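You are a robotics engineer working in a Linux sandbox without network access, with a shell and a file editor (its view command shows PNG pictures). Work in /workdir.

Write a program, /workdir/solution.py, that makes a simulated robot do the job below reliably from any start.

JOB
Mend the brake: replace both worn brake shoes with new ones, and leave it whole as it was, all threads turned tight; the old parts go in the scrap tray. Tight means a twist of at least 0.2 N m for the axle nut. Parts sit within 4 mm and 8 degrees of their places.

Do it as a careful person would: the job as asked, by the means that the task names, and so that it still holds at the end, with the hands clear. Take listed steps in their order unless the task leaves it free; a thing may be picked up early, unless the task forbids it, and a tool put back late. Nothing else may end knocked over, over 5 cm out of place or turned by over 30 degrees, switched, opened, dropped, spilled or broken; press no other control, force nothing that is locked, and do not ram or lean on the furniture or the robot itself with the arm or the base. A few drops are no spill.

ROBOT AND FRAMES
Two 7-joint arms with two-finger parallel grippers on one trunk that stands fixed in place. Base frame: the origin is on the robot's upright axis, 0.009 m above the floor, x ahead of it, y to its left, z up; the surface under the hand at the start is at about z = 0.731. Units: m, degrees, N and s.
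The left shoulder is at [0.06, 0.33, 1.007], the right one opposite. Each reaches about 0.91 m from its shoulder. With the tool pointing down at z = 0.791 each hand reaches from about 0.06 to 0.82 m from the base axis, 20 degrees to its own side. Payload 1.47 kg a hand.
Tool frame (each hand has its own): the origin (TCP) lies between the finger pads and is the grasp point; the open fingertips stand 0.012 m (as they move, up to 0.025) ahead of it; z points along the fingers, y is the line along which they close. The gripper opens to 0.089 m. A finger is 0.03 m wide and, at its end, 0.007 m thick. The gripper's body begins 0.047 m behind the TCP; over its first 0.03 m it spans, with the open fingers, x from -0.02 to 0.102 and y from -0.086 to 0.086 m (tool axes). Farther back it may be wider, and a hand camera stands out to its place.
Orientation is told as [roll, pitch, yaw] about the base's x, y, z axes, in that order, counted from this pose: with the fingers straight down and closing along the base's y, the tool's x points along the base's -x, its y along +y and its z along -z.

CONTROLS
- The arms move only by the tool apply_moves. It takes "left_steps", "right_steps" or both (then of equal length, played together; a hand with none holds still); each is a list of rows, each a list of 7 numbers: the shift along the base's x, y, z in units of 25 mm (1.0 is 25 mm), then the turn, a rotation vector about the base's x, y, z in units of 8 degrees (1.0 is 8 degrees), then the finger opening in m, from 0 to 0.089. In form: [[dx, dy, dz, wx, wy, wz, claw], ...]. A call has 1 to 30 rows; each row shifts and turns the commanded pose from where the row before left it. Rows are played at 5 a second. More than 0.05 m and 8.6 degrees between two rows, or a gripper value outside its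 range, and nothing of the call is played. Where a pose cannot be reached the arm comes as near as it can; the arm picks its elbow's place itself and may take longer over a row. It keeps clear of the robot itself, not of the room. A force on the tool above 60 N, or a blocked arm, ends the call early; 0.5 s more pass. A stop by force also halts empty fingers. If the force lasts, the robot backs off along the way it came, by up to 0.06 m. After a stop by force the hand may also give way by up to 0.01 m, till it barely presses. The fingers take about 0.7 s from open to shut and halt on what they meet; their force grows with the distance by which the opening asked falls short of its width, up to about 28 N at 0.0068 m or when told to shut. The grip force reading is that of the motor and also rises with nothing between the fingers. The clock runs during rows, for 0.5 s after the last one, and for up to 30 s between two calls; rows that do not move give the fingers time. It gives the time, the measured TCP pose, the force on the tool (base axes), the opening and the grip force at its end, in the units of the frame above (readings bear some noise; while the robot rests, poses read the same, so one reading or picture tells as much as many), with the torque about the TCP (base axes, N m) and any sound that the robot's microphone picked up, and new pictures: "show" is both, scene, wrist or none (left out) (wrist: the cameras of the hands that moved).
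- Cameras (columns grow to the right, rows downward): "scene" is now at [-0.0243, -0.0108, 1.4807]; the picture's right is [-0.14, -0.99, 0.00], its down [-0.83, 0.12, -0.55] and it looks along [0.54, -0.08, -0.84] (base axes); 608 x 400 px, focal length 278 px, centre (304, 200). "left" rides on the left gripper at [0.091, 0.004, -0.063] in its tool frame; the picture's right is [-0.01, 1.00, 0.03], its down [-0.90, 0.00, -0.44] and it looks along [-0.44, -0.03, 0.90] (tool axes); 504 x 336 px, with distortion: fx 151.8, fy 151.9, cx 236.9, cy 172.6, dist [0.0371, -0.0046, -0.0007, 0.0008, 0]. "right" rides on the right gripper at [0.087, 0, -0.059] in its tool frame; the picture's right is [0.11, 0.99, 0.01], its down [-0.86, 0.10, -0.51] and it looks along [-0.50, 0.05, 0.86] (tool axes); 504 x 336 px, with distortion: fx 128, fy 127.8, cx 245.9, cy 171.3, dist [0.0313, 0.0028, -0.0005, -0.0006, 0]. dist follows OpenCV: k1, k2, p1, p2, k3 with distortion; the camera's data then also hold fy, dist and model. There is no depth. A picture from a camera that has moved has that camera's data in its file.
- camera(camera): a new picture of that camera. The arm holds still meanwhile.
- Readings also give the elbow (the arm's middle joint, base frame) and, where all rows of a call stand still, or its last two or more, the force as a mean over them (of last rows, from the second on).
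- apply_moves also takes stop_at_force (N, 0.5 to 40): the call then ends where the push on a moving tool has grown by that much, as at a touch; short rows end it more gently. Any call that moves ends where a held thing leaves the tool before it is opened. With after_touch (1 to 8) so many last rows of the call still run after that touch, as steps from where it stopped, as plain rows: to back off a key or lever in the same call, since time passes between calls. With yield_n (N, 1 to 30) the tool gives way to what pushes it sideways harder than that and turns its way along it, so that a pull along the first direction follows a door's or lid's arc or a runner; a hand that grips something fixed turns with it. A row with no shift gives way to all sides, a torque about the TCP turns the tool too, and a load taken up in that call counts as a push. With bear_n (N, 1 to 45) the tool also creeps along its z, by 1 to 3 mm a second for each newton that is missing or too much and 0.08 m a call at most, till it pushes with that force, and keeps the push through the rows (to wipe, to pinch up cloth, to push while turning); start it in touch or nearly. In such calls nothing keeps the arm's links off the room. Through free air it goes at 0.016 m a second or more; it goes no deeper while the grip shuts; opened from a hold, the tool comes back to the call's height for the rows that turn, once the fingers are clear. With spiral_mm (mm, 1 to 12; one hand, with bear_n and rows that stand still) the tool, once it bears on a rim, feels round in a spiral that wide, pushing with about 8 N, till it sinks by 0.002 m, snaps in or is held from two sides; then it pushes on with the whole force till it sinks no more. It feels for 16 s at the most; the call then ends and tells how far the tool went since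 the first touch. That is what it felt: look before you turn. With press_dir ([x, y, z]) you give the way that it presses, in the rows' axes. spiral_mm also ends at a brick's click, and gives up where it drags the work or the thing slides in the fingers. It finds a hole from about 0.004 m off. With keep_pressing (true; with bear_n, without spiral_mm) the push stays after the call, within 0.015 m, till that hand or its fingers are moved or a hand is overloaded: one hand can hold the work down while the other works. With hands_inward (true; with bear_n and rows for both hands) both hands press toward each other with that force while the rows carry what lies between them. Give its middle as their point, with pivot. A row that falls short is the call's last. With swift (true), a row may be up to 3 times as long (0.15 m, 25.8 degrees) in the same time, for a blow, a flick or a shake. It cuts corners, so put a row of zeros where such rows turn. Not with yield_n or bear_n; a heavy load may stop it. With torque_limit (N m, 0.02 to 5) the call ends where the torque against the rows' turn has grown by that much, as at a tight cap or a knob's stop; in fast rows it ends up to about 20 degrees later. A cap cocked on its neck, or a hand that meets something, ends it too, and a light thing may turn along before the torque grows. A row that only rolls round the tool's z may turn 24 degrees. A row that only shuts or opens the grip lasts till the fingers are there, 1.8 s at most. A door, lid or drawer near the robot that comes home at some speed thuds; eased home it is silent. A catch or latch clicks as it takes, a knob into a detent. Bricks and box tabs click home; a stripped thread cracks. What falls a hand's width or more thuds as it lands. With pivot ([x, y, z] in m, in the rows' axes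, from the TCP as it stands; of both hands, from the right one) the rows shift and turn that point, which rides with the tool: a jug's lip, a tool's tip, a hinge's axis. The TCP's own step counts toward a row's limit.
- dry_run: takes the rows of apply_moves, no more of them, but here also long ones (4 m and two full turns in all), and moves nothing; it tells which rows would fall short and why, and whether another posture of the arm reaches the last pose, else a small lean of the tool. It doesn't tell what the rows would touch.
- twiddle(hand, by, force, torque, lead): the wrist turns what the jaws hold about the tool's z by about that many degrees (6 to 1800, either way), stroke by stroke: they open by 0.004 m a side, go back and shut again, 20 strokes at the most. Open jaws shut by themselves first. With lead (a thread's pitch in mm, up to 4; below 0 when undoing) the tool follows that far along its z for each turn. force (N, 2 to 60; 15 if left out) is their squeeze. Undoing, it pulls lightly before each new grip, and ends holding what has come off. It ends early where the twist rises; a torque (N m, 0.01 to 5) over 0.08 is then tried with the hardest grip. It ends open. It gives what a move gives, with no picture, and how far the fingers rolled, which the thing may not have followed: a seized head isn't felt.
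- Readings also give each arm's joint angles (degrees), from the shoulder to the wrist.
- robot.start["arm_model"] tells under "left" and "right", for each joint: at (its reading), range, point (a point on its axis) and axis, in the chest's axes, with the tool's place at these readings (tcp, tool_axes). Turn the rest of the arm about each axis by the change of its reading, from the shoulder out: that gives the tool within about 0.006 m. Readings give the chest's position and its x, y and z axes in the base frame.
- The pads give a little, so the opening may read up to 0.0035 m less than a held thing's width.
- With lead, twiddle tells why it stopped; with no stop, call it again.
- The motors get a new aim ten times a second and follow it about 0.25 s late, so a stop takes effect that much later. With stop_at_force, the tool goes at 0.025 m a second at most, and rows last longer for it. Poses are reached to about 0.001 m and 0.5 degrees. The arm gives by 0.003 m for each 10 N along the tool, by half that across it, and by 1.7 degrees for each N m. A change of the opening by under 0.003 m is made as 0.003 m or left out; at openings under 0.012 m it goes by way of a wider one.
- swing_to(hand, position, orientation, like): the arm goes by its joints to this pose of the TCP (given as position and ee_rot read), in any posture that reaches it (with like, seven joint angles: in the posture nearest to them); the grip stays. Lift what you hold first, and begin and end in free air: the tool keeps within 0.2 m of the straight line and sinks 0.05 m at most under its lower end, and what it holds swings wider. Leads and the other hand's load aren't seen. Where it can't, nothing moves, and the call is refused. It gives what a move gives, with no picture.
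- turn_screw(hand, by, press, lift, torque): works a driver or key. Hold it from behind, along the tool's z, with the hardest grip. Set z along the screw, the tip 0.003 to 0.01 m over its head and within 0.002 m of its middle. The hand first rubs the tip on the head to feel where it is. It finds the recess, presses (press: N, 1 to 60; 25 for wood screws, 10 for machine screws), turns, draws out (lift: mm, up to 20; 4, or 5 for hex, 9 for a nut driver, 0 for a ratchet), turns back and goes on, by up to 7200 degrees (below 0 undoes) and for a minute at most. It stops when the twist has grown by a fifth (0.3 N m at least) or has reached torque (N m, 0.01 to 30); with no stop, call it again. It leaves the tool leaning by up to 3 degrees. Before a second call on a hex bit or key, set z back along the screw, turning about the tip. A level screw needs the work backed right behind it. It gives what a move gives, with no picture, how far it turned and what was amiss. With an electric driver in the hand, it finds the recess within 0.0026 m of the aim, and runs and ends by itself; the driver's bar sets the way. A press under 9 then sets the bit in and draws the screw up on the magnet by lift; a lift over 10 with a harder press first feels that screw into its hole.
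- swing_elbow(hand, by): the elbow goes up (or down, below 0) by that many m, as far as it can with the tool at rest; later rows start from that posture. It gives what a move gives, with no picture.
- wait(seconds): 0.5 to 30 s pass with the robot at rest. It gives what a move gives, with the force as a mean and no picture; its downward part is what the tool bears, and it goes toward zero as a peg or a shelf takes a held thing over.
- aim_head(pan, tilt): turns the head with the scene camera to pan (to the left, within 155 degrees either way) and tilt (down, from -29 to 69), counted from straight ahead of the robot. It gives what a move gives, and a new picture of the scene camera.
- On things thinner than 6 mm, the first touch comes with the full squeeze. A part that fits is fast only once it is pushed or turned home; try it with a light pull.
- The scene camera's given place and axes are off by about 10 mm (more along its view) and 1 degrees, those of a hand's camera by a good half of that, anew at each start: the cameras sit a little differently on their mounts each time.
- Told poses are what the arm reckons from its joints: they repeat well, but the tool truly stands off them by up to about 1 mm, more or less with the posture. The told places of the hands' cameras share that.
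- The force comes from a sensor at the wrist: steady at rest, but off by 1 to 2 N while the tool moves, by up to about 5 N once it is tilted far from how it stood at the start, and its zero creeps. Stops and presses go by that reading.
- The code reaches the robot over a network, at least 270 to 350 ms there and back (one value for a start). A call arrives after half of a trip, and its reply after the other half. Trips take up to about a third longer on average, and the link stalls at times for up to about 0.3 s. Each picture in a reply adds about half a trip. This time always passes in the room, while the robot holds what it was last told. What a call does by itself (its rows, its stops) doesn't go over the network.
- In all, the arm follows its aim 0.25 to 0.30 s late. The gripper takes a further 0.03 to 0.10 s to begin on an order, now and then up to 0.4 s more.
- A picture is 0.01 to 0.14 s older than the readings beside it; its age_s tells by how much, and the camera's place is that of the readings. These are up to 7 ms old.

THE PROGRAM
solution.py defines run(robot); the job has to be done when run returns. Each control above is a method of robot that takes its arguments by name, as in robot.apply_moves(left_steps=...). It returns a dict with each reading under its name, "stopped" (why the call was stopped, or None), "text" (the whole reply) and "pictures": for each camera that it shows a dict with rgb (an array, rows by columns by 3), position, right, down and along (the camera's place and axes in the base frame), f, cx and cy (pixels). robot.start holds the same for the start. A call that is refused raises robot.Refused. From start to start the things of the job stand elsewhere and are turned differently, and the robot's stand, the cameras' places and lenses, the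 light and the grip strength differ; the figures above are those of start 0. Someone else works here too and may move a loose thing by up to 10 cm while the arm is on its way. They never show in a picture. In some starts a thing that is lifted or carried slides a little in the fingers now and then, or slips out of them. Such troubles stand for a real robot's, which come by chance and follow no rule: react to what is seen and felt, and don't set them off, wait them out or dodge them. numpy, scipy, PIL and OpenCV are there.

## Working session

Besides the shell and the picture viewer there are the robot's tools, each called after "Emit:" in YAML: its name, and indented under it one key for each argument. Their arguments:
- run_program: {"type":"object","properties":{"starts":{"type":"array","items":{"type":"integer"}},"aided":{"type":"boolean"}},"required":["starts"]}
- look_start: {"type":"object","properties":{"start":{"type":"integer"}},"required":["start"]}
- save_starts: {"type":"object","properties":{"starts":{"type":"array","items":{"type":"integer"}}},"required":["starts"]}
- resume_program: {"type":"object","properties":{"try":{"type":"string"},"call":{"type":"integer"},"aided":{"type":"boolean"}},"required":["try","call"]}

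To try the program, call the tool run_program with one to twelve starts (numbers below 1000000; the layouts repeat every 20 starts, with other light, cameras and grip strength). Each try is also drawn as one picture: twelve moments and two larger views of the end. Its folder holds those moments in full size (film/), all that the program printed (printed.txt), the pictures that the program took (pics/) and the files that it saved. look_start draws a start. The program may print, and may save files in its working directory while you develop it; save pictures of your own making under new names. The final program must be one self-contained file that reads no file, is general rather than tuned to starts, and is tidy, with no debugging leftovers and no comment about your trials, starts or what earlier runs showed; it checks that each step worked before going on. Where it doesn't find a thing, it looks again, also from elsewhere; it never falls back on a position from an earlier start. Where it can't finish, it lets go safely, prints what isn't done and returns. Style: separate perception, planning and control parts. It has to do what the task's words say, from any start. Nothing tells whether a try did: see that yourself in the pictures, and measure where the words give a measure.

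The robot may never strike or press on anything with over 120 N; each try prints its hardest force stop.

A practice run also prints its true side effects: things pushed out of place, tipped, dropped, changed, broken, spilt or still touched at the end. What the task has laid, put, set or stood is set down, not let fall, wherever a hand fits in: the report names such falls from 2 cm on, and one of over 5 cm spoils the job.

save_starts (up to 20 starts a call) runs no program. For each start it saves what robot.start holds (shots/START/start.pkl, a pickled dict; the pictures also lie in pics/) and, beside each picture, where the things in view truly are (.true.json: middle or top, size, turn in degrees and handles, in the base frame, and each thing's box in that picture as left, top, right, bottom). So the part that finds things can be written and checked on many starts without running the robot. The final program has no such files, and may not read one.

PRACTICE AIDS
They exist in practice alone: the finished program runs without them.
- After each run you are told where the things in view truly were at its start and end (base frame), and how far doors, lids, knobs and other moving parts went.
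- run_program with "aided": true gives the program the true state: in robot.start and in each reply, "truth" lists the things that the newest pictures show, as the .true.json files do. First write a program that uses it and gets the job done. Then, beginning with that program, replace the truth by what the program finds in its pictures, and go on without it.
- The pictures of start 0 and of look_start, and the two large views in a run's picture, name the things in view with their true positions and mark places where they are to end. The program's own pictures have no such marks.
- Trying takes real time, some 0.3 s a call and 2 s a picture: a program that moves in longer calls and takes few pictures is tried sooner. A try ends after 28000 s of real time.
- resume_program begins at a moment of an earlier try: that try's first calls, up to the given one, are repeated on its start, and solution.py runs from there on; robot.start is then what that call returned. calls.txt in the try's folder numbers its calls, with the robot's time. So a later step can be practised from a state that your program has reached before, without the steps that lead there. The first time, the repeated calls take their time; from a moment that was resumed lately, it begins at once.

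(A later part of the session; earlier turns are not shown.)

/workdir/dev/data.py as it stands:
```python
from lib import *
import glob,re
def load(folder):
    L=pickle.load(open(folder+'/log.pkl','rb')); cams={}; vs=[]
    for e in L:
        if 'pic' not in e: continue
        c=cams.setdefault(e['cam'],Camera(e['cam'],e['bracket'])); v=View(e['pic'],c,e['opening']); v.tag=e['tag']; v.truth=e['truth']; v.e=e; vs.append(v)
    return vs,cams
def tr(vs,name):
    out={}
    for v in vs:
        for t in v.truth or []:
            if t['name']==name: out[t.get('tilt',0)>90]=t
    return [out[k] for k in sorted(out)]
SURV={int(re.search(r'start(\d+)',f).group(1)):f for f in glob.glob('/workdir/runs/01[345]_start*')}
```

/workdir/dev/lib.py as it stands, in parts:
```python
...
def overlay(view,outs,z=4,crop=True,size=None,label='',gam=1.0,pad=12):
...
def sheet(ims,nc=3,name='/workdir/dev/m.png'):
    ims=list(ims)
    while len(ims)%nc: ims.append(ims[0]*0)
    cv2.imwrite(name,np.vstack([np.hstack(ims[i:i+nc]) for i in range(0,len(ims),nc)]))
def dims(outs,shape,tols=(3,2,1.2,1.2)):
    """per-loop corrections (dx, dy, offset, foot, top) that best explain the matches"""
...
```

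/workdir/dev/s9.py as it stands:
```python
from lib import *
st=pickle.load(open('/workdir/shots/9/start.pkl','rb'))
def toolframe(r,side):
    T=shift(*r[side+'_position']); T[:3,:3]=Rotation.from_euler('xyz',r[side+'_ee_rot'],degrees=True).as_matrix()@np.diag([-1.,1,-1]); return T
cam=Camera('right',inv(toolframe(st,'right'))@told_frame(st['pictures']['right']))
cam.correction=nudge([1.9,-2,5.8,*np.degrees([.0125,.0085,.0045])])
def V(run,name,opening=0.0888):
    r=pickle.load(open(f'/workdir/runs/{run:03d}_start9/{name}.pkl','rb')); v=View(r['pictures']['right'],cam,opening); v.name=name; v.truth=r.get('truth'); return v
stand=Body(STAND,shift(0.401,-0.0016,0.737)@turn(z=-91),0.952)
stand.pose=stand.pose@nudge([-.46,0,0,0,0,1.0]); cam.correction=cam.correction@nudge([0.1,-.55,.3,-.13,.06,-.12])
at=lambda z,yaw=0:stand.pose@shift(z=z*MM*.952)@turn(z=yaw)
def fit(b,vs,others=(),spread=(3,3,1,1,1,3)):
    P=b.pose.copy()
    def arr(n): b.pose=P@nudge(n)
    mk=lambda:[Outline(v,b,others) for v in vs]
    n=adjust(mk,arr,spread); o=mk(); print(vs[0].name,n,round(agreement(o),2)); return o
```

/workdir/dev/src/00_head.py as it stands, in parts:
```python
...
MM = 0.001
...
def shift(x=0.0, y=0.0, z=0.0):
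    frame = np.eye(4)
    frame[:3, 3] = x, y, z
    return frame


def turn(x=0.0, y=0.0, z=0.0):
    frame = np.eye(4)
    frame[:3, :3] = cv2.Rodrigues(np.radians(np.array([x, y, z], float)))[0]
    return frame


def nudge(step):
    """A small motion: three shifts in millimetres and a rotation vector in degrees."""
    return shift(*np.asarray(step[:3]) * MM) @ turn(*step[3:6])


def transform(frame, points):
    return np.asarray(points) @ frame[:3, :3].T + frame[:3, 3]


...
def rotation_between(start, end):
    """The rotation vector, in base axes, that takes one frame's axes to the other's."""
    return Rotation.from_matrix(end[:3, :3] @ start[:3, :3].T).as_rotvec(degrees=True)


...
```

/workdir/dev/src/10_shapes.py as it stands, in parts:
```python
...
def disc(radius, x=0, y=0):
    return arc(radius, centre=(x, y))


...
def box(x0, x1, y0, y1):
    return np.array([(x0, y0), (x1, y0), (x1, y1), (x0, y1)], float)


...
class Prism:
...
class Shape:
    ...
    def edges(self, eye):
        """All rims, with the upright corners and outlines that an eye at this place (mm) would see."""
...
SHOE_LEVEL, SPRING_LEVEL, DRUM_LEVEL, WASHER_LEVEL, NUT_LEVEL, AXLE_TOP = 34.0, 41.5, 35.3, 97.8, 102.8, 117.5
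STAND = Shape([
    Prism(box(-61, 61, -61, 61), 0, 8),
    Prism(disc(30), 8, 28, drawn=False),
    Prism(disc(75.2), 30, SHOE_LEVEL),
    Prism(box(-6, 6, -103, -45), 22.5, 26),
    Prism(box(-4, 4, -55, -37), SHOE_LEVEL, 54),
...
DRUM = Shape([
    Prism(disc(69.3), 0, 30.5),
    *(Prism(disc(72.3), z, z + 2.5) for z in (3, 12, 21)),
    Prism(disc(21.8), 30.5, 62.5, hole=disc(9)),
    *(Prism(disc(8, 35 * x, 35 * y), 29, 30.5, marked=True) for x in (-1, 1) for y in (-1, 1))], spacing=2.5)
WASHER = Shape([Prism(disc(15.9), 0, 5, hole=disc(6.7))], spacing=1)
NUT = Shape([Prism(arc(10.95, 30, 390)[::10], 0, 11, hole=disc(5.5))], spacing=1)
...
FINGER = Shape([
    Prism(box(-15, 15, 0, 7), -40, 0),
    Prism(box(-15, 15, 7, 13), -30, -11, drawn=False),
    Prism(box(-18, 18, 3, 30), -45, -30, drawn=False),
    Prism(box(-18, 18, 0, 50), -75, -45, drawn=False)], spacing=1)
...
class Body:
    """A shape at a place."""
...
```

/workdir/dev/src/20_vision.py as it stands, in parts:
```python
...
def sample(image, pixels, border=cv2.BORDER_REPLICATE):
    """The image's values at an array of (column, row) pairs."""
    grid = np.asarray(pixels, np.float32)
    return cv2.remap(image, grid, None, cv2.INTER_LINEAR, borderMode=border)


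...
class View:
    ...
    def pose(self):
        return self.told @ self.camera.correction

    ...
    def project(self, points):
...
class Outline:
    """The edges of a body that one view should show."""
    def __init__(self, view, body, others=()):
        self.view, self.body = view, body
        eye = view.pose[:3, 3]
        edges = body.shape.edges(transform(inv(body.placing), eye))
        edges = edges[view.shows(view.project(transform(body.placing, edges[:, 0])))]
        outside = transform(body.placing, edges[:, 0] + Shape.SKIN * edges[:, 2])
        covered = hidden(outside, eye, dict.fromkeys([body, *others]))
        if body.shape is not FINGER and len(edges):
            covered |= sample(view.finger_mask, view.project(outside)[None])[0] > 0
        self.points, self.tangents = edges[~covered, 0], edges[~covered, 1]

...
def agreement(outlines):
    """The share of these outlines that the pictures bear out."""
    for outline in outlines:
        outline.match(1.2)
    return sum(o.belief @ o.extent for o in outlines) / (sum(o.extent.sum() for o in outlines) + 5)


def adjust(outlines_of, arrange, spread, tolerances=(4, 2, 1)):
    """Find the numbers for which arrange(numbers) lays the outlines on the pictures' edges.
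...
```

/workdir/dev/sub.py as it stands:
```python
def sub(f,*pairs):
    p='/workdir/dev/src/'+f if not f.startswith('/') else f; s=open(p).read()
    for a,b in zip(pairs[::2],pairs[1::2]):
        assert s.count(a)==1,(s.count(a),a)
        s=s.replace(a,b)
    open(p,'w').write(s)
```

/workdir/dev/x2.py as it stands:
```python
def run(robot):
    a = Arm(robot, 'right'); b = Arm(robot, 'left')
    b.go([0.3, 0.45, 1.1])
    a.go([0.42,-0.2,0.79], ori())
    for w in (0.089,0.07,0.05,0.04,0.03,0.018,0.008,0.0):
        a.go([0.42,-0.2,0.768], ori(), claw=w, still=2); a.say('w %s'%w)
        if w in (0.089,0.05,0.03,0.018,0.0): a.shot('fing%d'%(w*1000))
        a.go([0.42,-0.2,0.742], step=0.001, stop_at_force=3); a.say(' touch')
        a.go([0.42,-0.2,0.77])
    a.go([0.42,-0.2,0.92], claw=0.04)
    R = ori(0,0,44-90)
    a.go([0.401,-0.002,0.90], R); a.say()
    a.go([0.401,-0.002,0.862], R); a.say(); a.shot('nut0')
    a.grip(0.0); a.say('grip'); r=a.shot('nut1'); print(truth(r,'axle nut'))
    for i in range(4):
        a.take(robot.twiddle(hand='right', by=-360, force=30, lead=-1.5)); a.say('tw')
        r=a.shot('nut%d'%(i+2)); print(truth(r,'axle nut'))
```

View /workdir/dev/m.png

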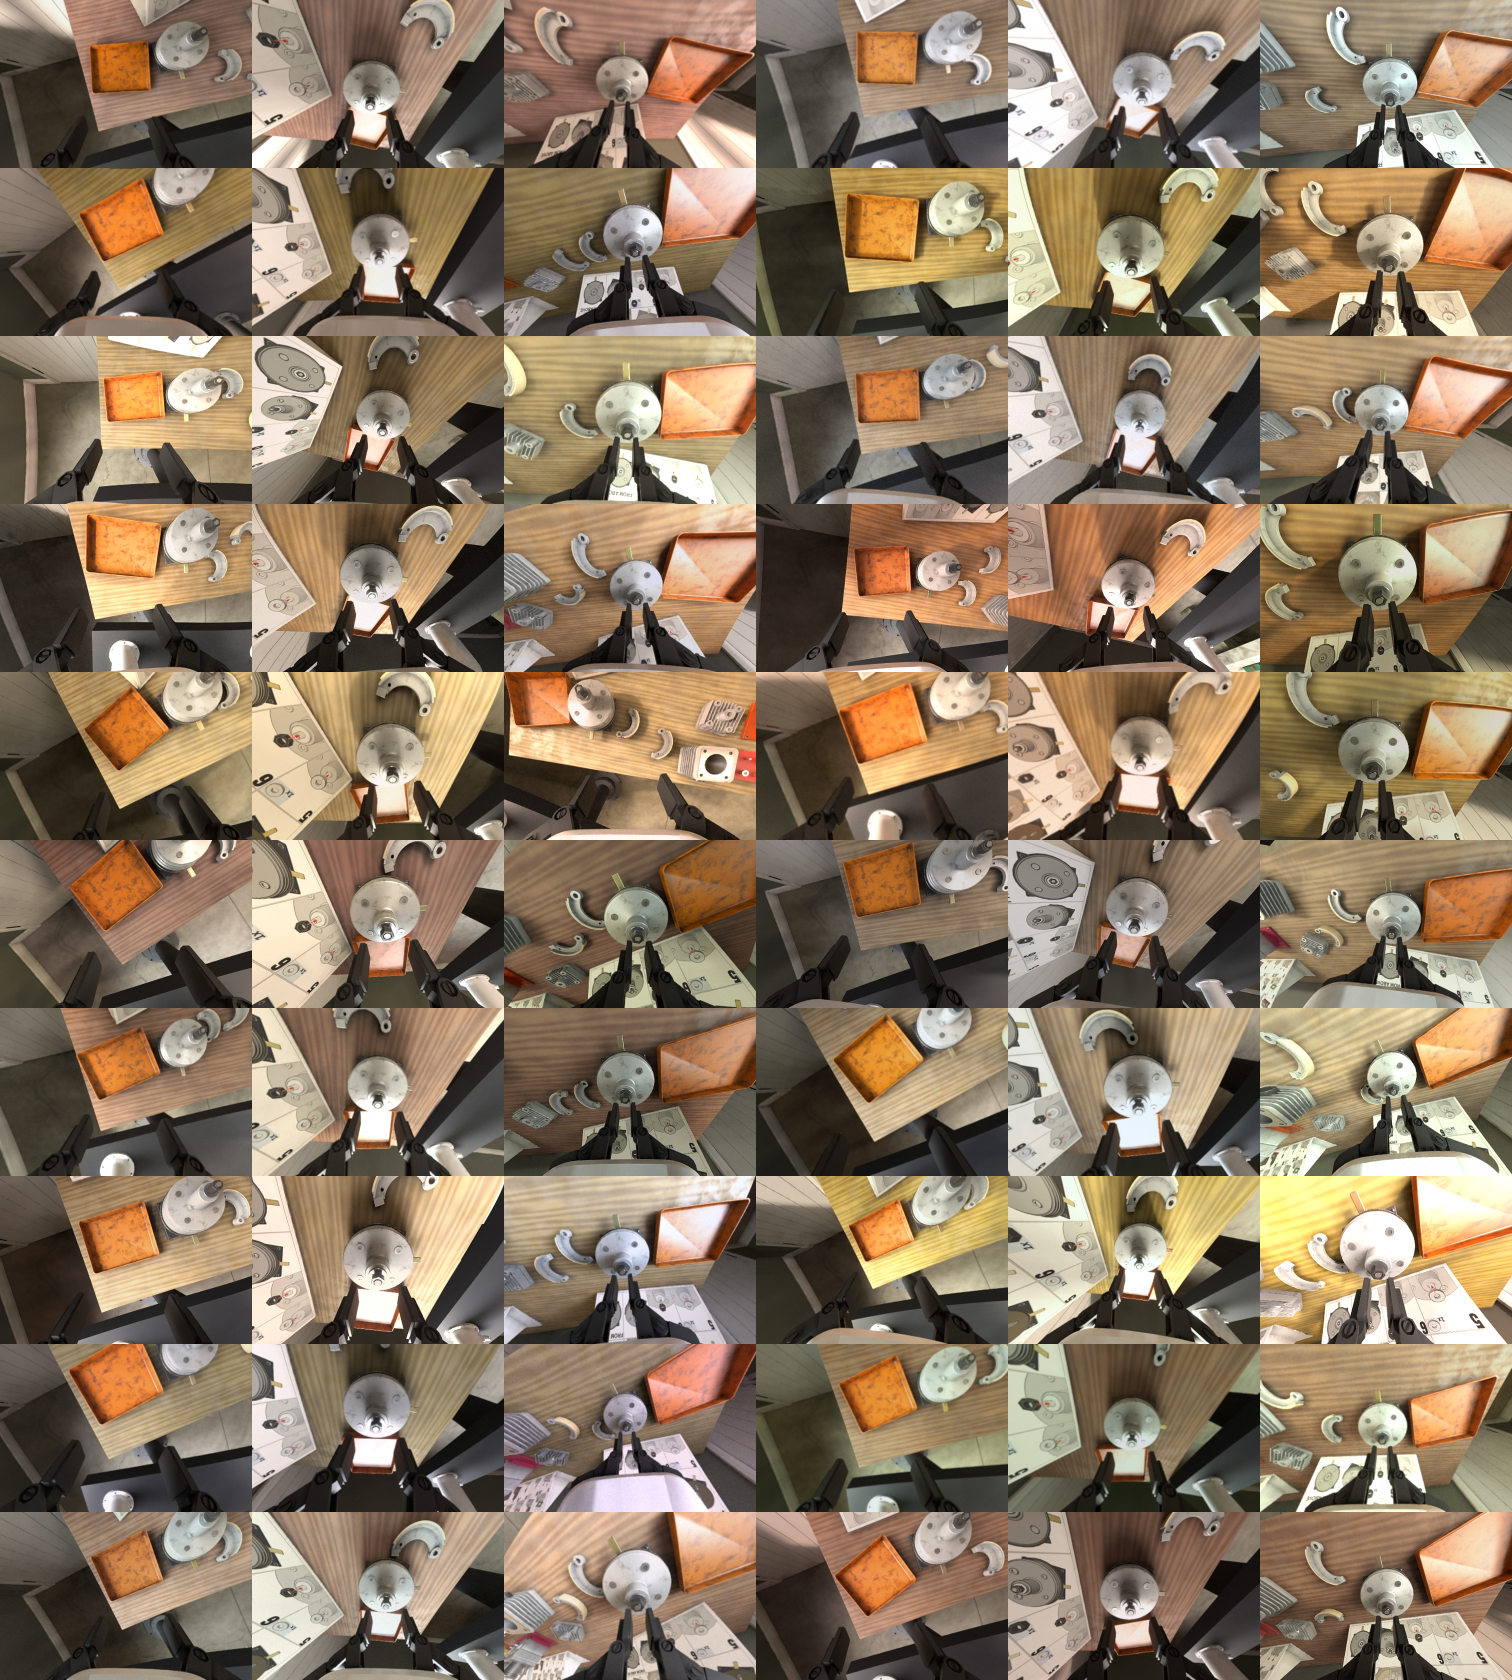

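```bash
cd /workdir/dev && cat > u3.py <<'E'
from data import *
A=[]
for s in range(20):
    vs,cams=load(SURV[s])
    for k in ('left','right'):
        b=cams[k].bracket; v=[v for v in vs if v.camera.name==k][0]
        A.append([*b[:3,3]*1000,np.degrees(np.arctan2(-b[0,2],b[2,2])),np.degrees(b[1,2]),np.degrees(b[0,0]),v.focal[0],*v.lens[:2]*100])
print(np.min(A,0),np.max(A,0),np.mean(A,0),sep='\n')
E
python3 u3.py
cat > u4.py <<'E'
from data import *
import data
def assembly(P,s,ny=0,nz=0):
    at=lambda z,y=0:P@shift(z=z*MM*s)@turn(z=y)
    return [P,at(DRUM_LEVEL),at(WASHER_LEVEL),at(NUT_LEVEL+2.2+nz,ny)]
def calib(s,fingers=False,verbose=True):
    vs,cams=load(SURV[s]); d=tr(vs,'ribbed alloy drum')[0]; n=tr(vs,'axle nut')[0]; out=[]
    for side in ('left','right'):
        V=[v for v in vs if v.camera.name==side]; 
        if 'touch' not in V[-1].e: continue
        z=np.mean([t[0] for t in V[-1].e['touch']])/1000+0.0003; cam=cams[side]
        P=shift(*d['centre'][:2],z)@turn(z=d['yaw']); s0=(d['foot_top_z'][1]-z)/0.0978
        B=[Body(sh,P,s0) for sh in (STAND,DRUM,WASHER,NUT)]
        fo=lambda:[Outline(v,f,v.fingers) for v in V for f in v.fingers]
        def arr(n): cam.correction=nudge(n)
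        f0=adjust(fo,arr,[4,4,7,.7,.7,.7],(12,6,3,1)); C=cam.correction.copy(); fa=agreement(fo())
        def arr(q):
            cam.correction=C@nudge(q[:6]); sc=s0*(1+q[10])
            for b,p in zip(B,assembly(P@nudge([*q[6:9],0,0,q[9]]),sc,n['yaw']-d['yaw'],q[11])): b.pose=p; b.scale=sc
        bo=lambda:[Outline(v,b,B) for v in V for b in B]
        t=time.time(); q=adjust((lambda:bo()+fo()) if fingers else bo,arr,[3,3,4,.7,.7,.7,1,1,.1,1,.01,1],(4,2,1))
        # where the TCP-near point is seen, relative to the finger calibration
        p=np.array([0,0,.02]); e=transform(cam.bracket@cam.correction@inv(cam.bracket@C),p)-p
        if verbose: print(s,side[0],'f',f0,'%.2f'%fa,'| d',q[:6],'tip',e*1000,'| brake',q[6:10],'%.3f %.3f'%(s0,q[10]),'%.2f'%agreement(bo()))
        out.append((bo(),fo()))
    return out
if __name__=='__main__':
    R=[o for s in range(0,20,2) for o in calib(s)]
    bo=[o for r in R for o in r[0]]; fo=[o for r in R for o in r[1]]
    sheet([overlay(r[1][6].view,r[1][6:8],size=400,gam=.7) for r in R[:12]],4)
    dims(fo,FINGER)
    for sh in (STAND,DRUM,WASHER,NUT): dims(bo,sh); print()
E
time python3 u4.py
```

```text
[ 82.    -7.   -62.96  26.3   -3.75  -6.82 126.8   -2.28  -2.13]
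[ 94.61   4.65 -55.7   35.9    3.9    6.22 186.3    5.66   1.86]
[ 89.07  -1.61 -59.51  30.9   -0.46  -0.51 155.13   2.3   -0.28]
0 l f [ 1.87 -3.19 -1.75  0.61 -0.2   0.09] 0.49 | d [-0.48  2.09 -4.14  0.12  0.18  0.04] tip [ 0.07 -0.   -4.44] | brake [-0.82  0.11 -0.11  0.84] 0.999 -0.002 0.49
0 r f [1.27 2.19 2.5  0.18 0.58 0.58] 0.16 | d [ 3.72 -4.37 -1.9   0.24 -0.32 -0.1 ] tip [5.37 2.63 0.81] | brake [-0.57 -0.25 -0.04  0.25] 0.998 -0.003 0.46
2 l f [-1.75 -0.63 -4.81 -0.03 -0.65 -0.02] 0.27 | d [ -1.61   7.51 -11.73  -0.36   0.67   0.87] tip [ -0.07   0.06 -14.66] | brake [-0.07 -0.15 -0.1  -0.48] 0.981 0.000 0.47
2 r f [-0.48  1.04 -2.02 -0.22  0.66 -0.48] 0.47 | d [ 0.7   2.9  -3.32  0.37 -0.27  0.01] tip [-0.04 -0.02 -3.81] | brake [-0.72 -0.26 -0.05 -0.29] 0.981 -0.001 0.52
4 l f [ 0.72  2.41  0.64 -0.31  0.6   0.07] 0.51 | d [ 0.3   2.58 -3.73  0.37 -0.12 -0.06] tip [-0.04  0.33 -3.91] | brake [-0.43  0.24 -0.08  0.11] 0.999 0.000 0.55
4 r f [ 0.7   0.08  2.51  0.22  0.65 -0.24] 0.19 | d [ 2.26  3.66 -4.93  1.13 -0.19 -0.01] tip [ 1.07  1.84 -4.4 ] | brake [-1.13 -0.14 -0.01  1.76] 0.997 -0.018 0.30
6 l f [-0.37  1.07  4.47 -0.71 -0.12 -0.57] 0.50 | d [ 0.3   2.11 -1.    0.94  0.07  0.28] tip [ 0.18  0.29 -0.6 ] | brake [-0.58  0.58 -0.1  -0.02] 0.971 -0.005 0.50
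6 r f [ 0.97  6.98  0.59  0.3  -0.16 -0.26] 0.50 | d [ 0.07  2.68 -4.1   0.47 -0.03 -0.01] tip [ 0.14  0.19 -4.21] | brake [-0.33  1.14 -0.03 -0.07] 0.969 -0.001 0.52
8 l f [-1.5  -2.43 -1.67 -0.42  0.31 -0.77] 0.42 | d [ 0.72  5.63 -8.71  0.78 -0.2   0.22] tip [ 0.22  0.28 -9.06] | brake [-0.67  0.24 -0.13  0.01] 1.006 0.001 0.49
10 l f [-1.74  1.35 -0.8  -0.18  0.16 -0.25] 0.15 | d [ 2.17 -4.88  7.16 -0.62  0.22 -0.21] tip [-0.81  2.78  7.65] | brake [ 0.78 -0.85  0.01 -0.96] 0.978 0.018 0.40
10 r f [-0.63  0.77  3.21  0.09 -0.32 -0.12] 0.20 | d [-6.62  0.75 -1.36  0.04 -0.02  0.44] tip [-0.33 -6.97 -1.21] | brake [-0.53 -0.08 -0.08 -0.39] 0.976 0.003 0.55
12 l f [-1.97 -2.48 -5.71  1.06  0.34  0.11] 0.45 | d [ 0.69  0.88 -2.78 -0.57 -0.26  0.03] tip [-0.16  0.08 -3.77] | brake [ 0.35  0.97 -0.07  0.45] 0.951 0.010 0.49
12 r f [ 2.45 -1.8  -3.36 -0.5  -0.11  0.51] 0.53 | d [ 0.02  3.41 -3.3   0.4   0.13  0.04] tip [-0.3   0.26 -4.  ] | brake [ 0.    0.01 -0.05  0.16] 0.956 0.000 0.56
14 l f [ 1.51 -2.62  6.03 -1.16  0.11  0.02] 0.47 | d [ 0.94  2.11 -1.67  1.27 -0.34 -0.01] tip [ 0.62  0.33 -0.5 ] | brake [ 0.53 -0.31 -0.16  0.57] 0.996 0.006 0.51
14 r f [-1.17  0.63  0.92 -0.12  0.27 -0.05] 0.22 | d [ 6.75  3.54 -6.25  0.02  0.05 -0.53] tip [-0.71  6.77 -7.57] | brake [ 0.91 -1.42 -0.05 -0.29] 1.007 -0.003 0.49
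16 l f [-1.81  0.93  8.79 -0.04  0.12  0.32] 0.20 | d [-5.54  1.3  -1.1  -0.66  0.8  -0.11] tip [-1.55 -3.84 -2.63] | brake [-0.33  0.38  0.05 -0.99] 0.933 0.008 0.37
16 r f [ 0.61 -0.36 -9.42  0.25  0.18 -0.27] 0.46 | d [ 0.85  3.6  -3.56  0.32 -0.19  0.09] tip [-0.51  0.11 -4.45] | brake [-0.54  0.1  -0.03 -0.99] 0.937 0.003 0.47
18 l f [-1.06 -0.32 -0.99  0.31 -1.11 -2.71] 0.25 | d [0.89 2.56 3.58 1.54 0.31 1.13] tip [-2.02  0.67  3.81] | brake [-0.38 -0.13 -0.01  2.13] 1.002 -0.025 0.28
18 r f [-0.73 -1.4   4.61 -0.31  0.46 -0.45] 0.15 | d [ 3.17  3.1   0.17 -0.07 -0.2   0.51] tip [-2.98  2.36 -1.78] | brake [ 1.21  0.75 -0.02 -1.19] 0.997 0.033 0.33
0 c [0.  3.5] half [15.   3.5] | dxy [0.35 0.03] off 0.14 foot -41.4 (2424/7929) top -4.4 (3782/8689)
0 c [0. 0.] half [61. 61.] | dxy [0.32 0.38] off 0.75 foot 6.4 (1354/3533) top 7.1 (1936/4874)
1 c [0. 0.] half [75.2 75.2] | dxy [-0.36 -0.01] off -0.27 foot 31.1 (3589/8502) top 31.1 (4338/10377)
2 c [  0. -74.] half [ 6. 29.] | dxy [-0.37  0.4 ] off 0.67 foot 26.9 (701/1556) top 26.9 (1324/2901)
3 c [  0. -46.] half [4. 9.] | dxy [0. 0.] off 0.00 foot 34.0 (0/0) top 54.0 (0/0)
4 c [12.9 45.6] half [4. 4.] | dxy [0. 0.] off 0.00 foot 34.0 (0/0) top 56.0 (0/0)
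5 c [-12.9  45.6] half [4. 4.] | dxy [0. 0.] off 0.00 foot 34.0 (0/0) top 56.0 (0/0)
6 c [ 0. 28.] half [4.7 4.7] | dxy [0. 0.] off 0.00 foot 34.0 (0/0) top 48.0 (0/0)
7 c [0. 0.] half [12. 12.] | dxy [0. 0.] off 0.00 foot 34.0 (0/0) top 59.0 (0/0)
8 c [0. 0.] half [8. 8.] | dxy [0. 0.] off 0.00 foot 59.0 (0/0) top 96.0 (0/0)
9 c [0. 0.] half [5.3 5.3] | dxy [0.11 0.03] off -0.48 foot 96.0 (0/0) top 118.5 (523/1155)

0 c [0. 0.] half [69.3 69.3] | dxy [-0.08 -0.06] off 0.10 foot 0.4 (194/244) top 30.1 (9793/17858)
1 c [0. 0.] half [72.3 72.3] | dxy [0.05 0.  ] off -0.31 foot 3.7 (4094/6073) top 3.7 (4084/6058)
2 c [0. 0.] half [72.3 72.3] | dxy [0.05 0.01] off -0.29 foot 3.8 (4127/6149) top 3.8 (4152/6205)
3 c [0. 0.] half [72.3 72.3] | dxy [-0.1   0.02] off 0.29 foot 22.2 (3527/7206) top 22.5 (6102/11807)
4 c [0. 0.] half [21.8 21.8] | dxy [ 0.25 -0.02] off -0.28 foot 33.6 (900/2993) top 62.4 (1532/4837)
5 c [0. 0.] half [9. 9.] | dxy [0. 0.] off 0.00 foot 30.5 (0/0) top 62.5 (0/0)
6 c [-35. -35.] half [8. 8.] | dxy [0.42 0.2 ] off -0.34 foot 29.0 (0/0) top 30.9 (1099/2188)
7 c [-35.  35.] half [8. 8.] | dxy [ 0.61 -0.02] off -0.31 foot 29.0 (0/0) top 31.1 (1051/1931)
8 c [ 35. -35.] half [8. 8.] | dxy [0.43 0.19] off -0.29 foot 29.0 (0/0) top 30.6 (973/2157)
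9 c [35. 35.] half [8. 8.] | dxy [0.51 0.13] off -0.17 foot 29.0 (0/0) top 30.6 (766/1913)

0 c [0. 0.] half [15.9 15.9] | dxy [ 0.   -0.19] off -0.82 foot -0.0 (0/0) top 7.2 (3234/7939)
1 c [0. 0.] half [6.7 6.7] | dxy [-0.   -0.01] off -0.30 foot 0.2 (1/9) top 6.4 (39/121)

0 c [0. 0.] half [ 9.48 10.95] | dxy [ 0.1  -0.09] off -0.21 foot 0.0 (1144/3335) top 11.2 (3013/6488)
1 c [0. 0.] half [5.5 5.5] | dxy [ 0.03 -0.11] off 0.72 foot 0.0 (0/0) top 11.9 (1491/2454)

real	2m10.964s
user	2m14.693s
sys	0m2.136s
```

View /workdir/dev/m.png

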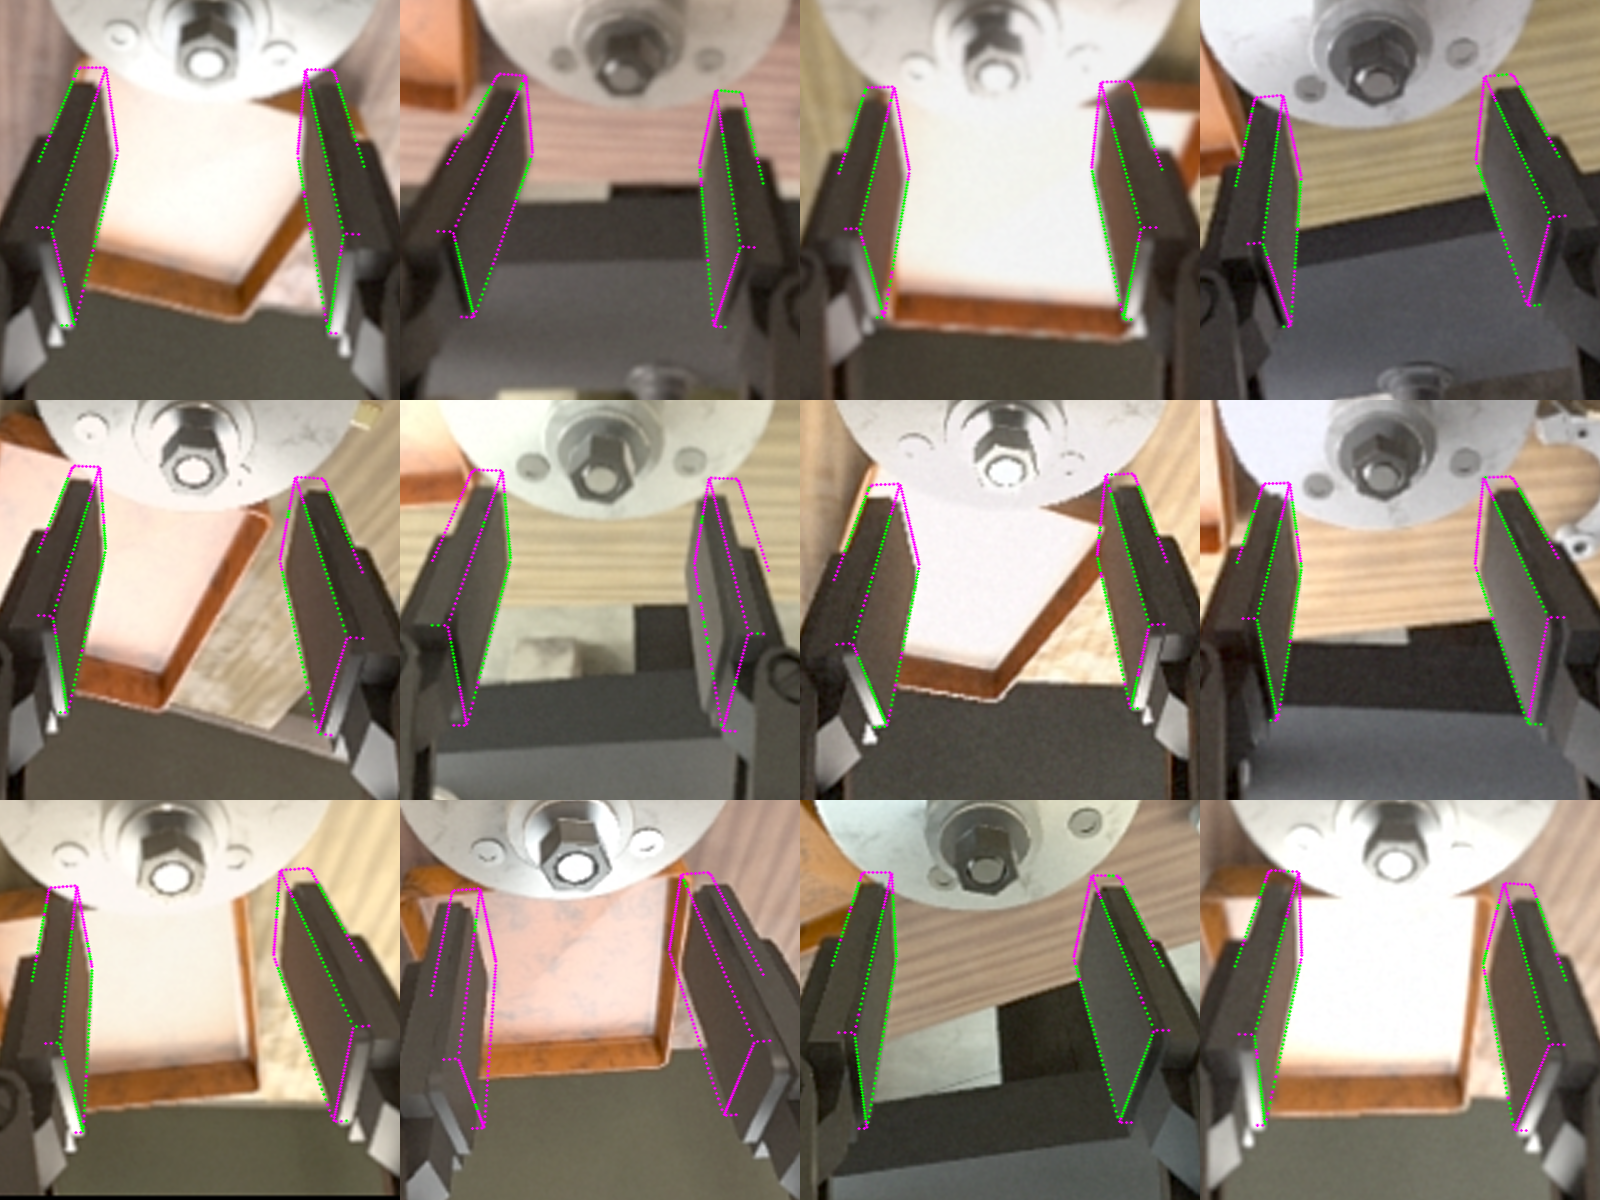

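```bash
cd /workdir/dev && python3 - <<'E'
from sub import sub
sub('20_vision.py','self.points, self.tangents = edges[~covered, 0], edges[~covered, 1]','self.points, self.tangents, self.ways_out = edges[~covered].transpose(1, 0, 2)')
E
cat >> src/20_vision.py <<'E'
def finger_outlines(views):
    return [Outline(view, finger, view.fingers) for view in views for finger in view.fingers]


def align_with_fingers(camera, views):
    """Correct a hand camera's place so that the dark fingers lie where its pictures show them."""
    camera.correction = np.eye(4)
    offsets = np.array(list(itertools.product(range(-12, 13), range(-12, 13), range(-18, 19, 3)))) * MM
    score = np.zeros(len(offsets))
    for outline in finger_outlines(views):
        view, light = outline.view, np.log(outline.view.image.mean(2) + 15)
        outside, inside = (transform(outline.body.placing, (outline.points + side * outline.ways_out)[::4])
                           - (offsets @ view.told[:3, :3].T)[:, None] for side in (1, -1))
        score += np.clip(sample(light, view.project(outside)) - sample(light, view.project(inside)), -1, 1).sum(1)
    coarse = shift(*offsets[score.argmax()])

    def arrange(numbers):
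        camera.correction = coarse @ nudge(numbers)

    adjust(lambda: finger_outlines(views), arrange, [2, 2, 4, 0.5, 0.5, 0.7], (2, 1))


E
cat > u5.py <<'E'
from s9 import *
import s9, data
print('s9 corr',cam.correction[:3,3]*1000,rotation_between(np.eye(4),cam.correction))
vs=[V(5,f'fing{w}',min(w/1000,.0888)) for w in (89,50,30,18)]
dims(finger_outlines(vs),FINGER)
W,cams=data.load(data.SURV[9]); W=[v for v in W if v.camera.name=='right']; cams['right'].correction=cam.correction
print([v.opening for v in W])
dims(finger_outlines(W),FINGER)
# full calibration on the many-sided views of run 8 + survey
stand_views=[V(8,f'in{i}') for i in range(6)]
P0=stand.pose.copy(); C0=cam.correction.copy()
def arrange(n):
    stand.pose=P0@nudge([*n[:3],0,0,n[3]]); cam.correction=C0@nudge(n[4:10]); stand.scale=.952*(1+n[10]/100)
mk=lambda:[Outline(v,stand) for v in stand_views]
print(adjust(mk,arrange,[3,3,3,3,5,5,5,1,1,1,2]),agreement(mk()))
dims(finger_outlines(vs),FINGER)
o=finger_outlines(vs)+finger_outlines(W[2:])
sheet([overlay(o[i].view,o[i:i+2],size=400,gam=.7) for i in range(0,16,2)],4)
E
python3 u5.py; grep -n -B1 -A3 fing dev/x2.py x2.py 2>/dev/null | head -20
```

```text
s9 corr [ 2.   -2.55  6.09] [0.59 0.55 0.14]
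0 c [0.  3.5] half [15.   3.5] | dxy [0.69 0.39] off 0.25 foot -38.7 (98/222) top -1.3 (133/306)
[0.0887, 0.0887, 0.0699, 0.0499, 0.0348, 0.018]
0 c [0.  3.5] half [15.   3.5] | dxy [0.51 0.5 ] off 0.33 foot -39.1 (111/281) top -1.5 (244/458)
[ 0.05  0.12  0.58  0.08 -0.06  0.6  -0.08  0.09  0.02  0.07 -0.26] 0.4786107376754916
0 c [0.  3.5] half [15.   3.5] | dxy [0.57 0.25] off 0.22 foot -39.3 (103/224) top -1.9 (137/306)
x2.py-6-        a.go([0.42,-0.2,0.768], ori(), claw=w, still=2); a.say('w %s'%w)
x2.py:7:        if w in (0.089,0.05,0.03,0.018,0.0): a.shot('fing%d'%(w*1000))
x2.py-8-        a.go([0.42,-0.2,0.742], step=0.001, stop_at_force=3); a.say(' touch')
x2.py-9-        a.go([0.42,-0.2,0.77])
x2.py-10-    a.go([0.42,-0.2,0.92], claw=0.04)
```

View /workdir/dev/m.png

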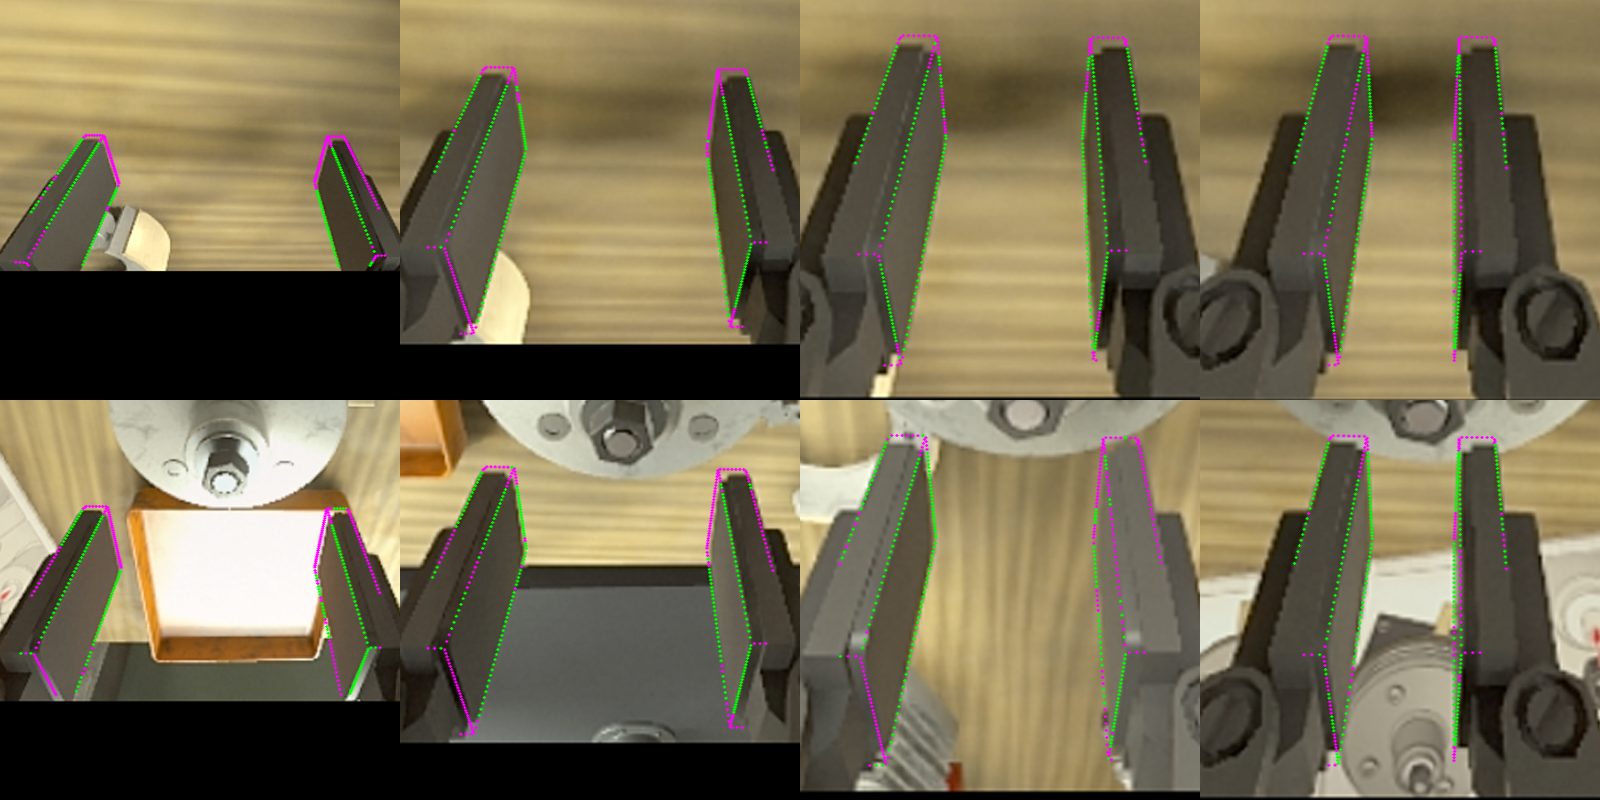

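```bash
cd /workdir/dev && python3 - <<'E'
from sub import sub
sub('10_shapes.py','Prism(box(-15, 15, 0, 7), -40, 0)','Prism(box(-15, 15, 0, 7.2), -39.3, -1.9)','Prism(disc(72.3), z, z + 2.5) for z in (3, 12, 21)','Prism(disc(72.3), z, z + 0.6) for z in (3.4, 12.8, 22.2)')
E
cat > u4.py <<'E'
from data import *
import data
def assembly(P,s,ny=0,nz=0):
    at=lambda z,y=0:P@shift(z=z*MM*s)@turn(z=y)
    return [P,at(DRUM_LEVEL),at(WASHER_LEVEL),at(NUT_LEVEL+2.2+nz,ny)]
def calib(s,fingers=False,verbose=True):
    vs,cams=load(SURV[s]); d=tr(vs,'ribbed alloy drum')[0]; n=tr(vs,'axle nut')[0]; out=[]
    for side in ('left','right'):
        V=[v for v in vs if v.camera.name==side]; 
        if 'touch' not in V[-1].e: continue
        z=np.mean([t[0] for t in V[-1].e['touch']])/1000+0.0003; cam=cams[side]
        P=shift(*d['centre'][:2],z)@turn(z=d['yaw']); s0=d['size'][0]/0.144
        B=[Body(sh,P,s0) for sh in (STAND,DRUM,WASHER,NUT)]
        fo=lambda:finger_outlines(V)
        align_with_fingers(cam,V); C=cam.correction.copy(); fa=agreement(fo())
        def arr(q):
            cam.correction=C@nudge(q[:6]); sc=s0*(1+q[10])
            for b,p in zip(B,assembly(P@nudge([*q[6:9],0,0,q[9]]),sc,n['yaw']-d['yaw'],q[11])): b.pose=p; b.scale=sc
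        bo=lambda:[Outline(v,b,B) for v in V for b in B]
        t=time.time(); q=adjust((lambda:bo()+fo()) if fingers else bo,arr,[3,3,4,.7,.7,.7,1,1,.1,1,.02,1],(4,2,1))
        p=np.array([0,0,.02]); e=transform(cam.bracket@cam.correction@inv(cam.bracket@C),p)-p
        if verbose: print(s,side[0],'%.2f'%fa,cam.correction[:3,3]*1000,rotation_between(np.eye(4),cam.correction),'tip',e*1000,'| brake',q[[6,7,9]],'%.3f %.3f'%(s0,q[10]),np.array([agreement([Outline(v,b,B) for b in B]) for v in V]))
        out.append((bo(),fo()))
    return out
if __name__=='__main__':
    R=[o for s in (9,0,4,12,18) for o in calib(s)]
    sheet([overlay(r[0][i].view,r[0][i:i+4],size=400) for r in (R[1],R[7]) for i in range(0,24,4)],4)
E
python3 u4.py
```

```text
9 l 0.44 [-0.17  4.07 -0.36] [ 0.18 -0.65  0.03] tip [-1.04  0.31 -1.54] | brake [-0.83  0.22 -0.21] 0.951 0.004 [0.38 0.38 0.45 0.38 0.45 0.44]
9 r 0.58 [ 1.5  -1.06  4.46] [0.77 0.7  0.43] tip [ 0.35 -0.19 -1.9 ] | brake [-0.99  0.62  0.23] 0.951 0.007 [0.55 0.51 0.48 0.53 0.51 0.52]
0 l 0.55 [ 1.4  -1.01 -5.44] [ 0.75 -0.02  0.15] tip [-0.3  -0.03 -1.61] | brake [-0.91  0.11  0.87] 0.993 0.002 [0.45 0.44 0.52 0.45 0.51 0.52]
0 r 0.45 [ 5.05 -2.12  0.9 ] [0.45 0.26 0.46] tip [-0.96  0.39 -2.26] | brake [-0.69 -0.25  0.21] 0.993 0.001 [0.44 0.41 0.45 0.49 0.5  0.51]
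4 l 0.59 [ 0.93  4.99 -2.64] [0.08 0.5  0.01] tip [-0.44  0.3  -1.54] | brake [-0.48  0.2   0.12] 0.993 0.005 [0.46 0.51 0.59 0.53 0.58 0.59]
4 r 0.56 [  4.29   0.29 -12.12] [ 0.76  0.31 -0.57] tip [-0.49 -0.43 -1.84] | brake [-0.91 -0.35 -0.14] 0.993 0.007 [0.49 0.43 0.47 0.5  0.53 0.52]
12 l 0.54 [-1.29 -1.63 -8.26] [0.48 0.07 0.15] tip [-0.22  0.09 -2.19] | brake [0.3  0.93 0.46] 0.951 0.010 [0.45 0.48 0.52 0.44 0.52 0.51]
12 r 0.61 [ 2.3   1.65 -6.35] [-0.05  0.06  0.52] tip [-0.72  0.23 -1.61] | brake [-0.04  0.    0.21] 0.951 0.004 [0.53 0.52 0.55 0.59 0.56 0.57]
18 l 0.57 [-2.17 -4.86 -6.66] [ 0.22 -0.49 -0.18] tip [-0.54 -0.03 -1.28] | brake [-0.24 -0.09  0.54] 1.000 0.001 [0.48 0.49 0.54 0.45 0.52 0.51]
18 r 0.46 [ 3.55  2.98 14.72] [0.03 0.1  0.42] tip [ 0.46 -0.08 -2.82] | brake [ 1.04  0.7  -0.39] 1.000 0.005 [0.43 0.43 0.49 0.53 0.5  0.5 ]
```

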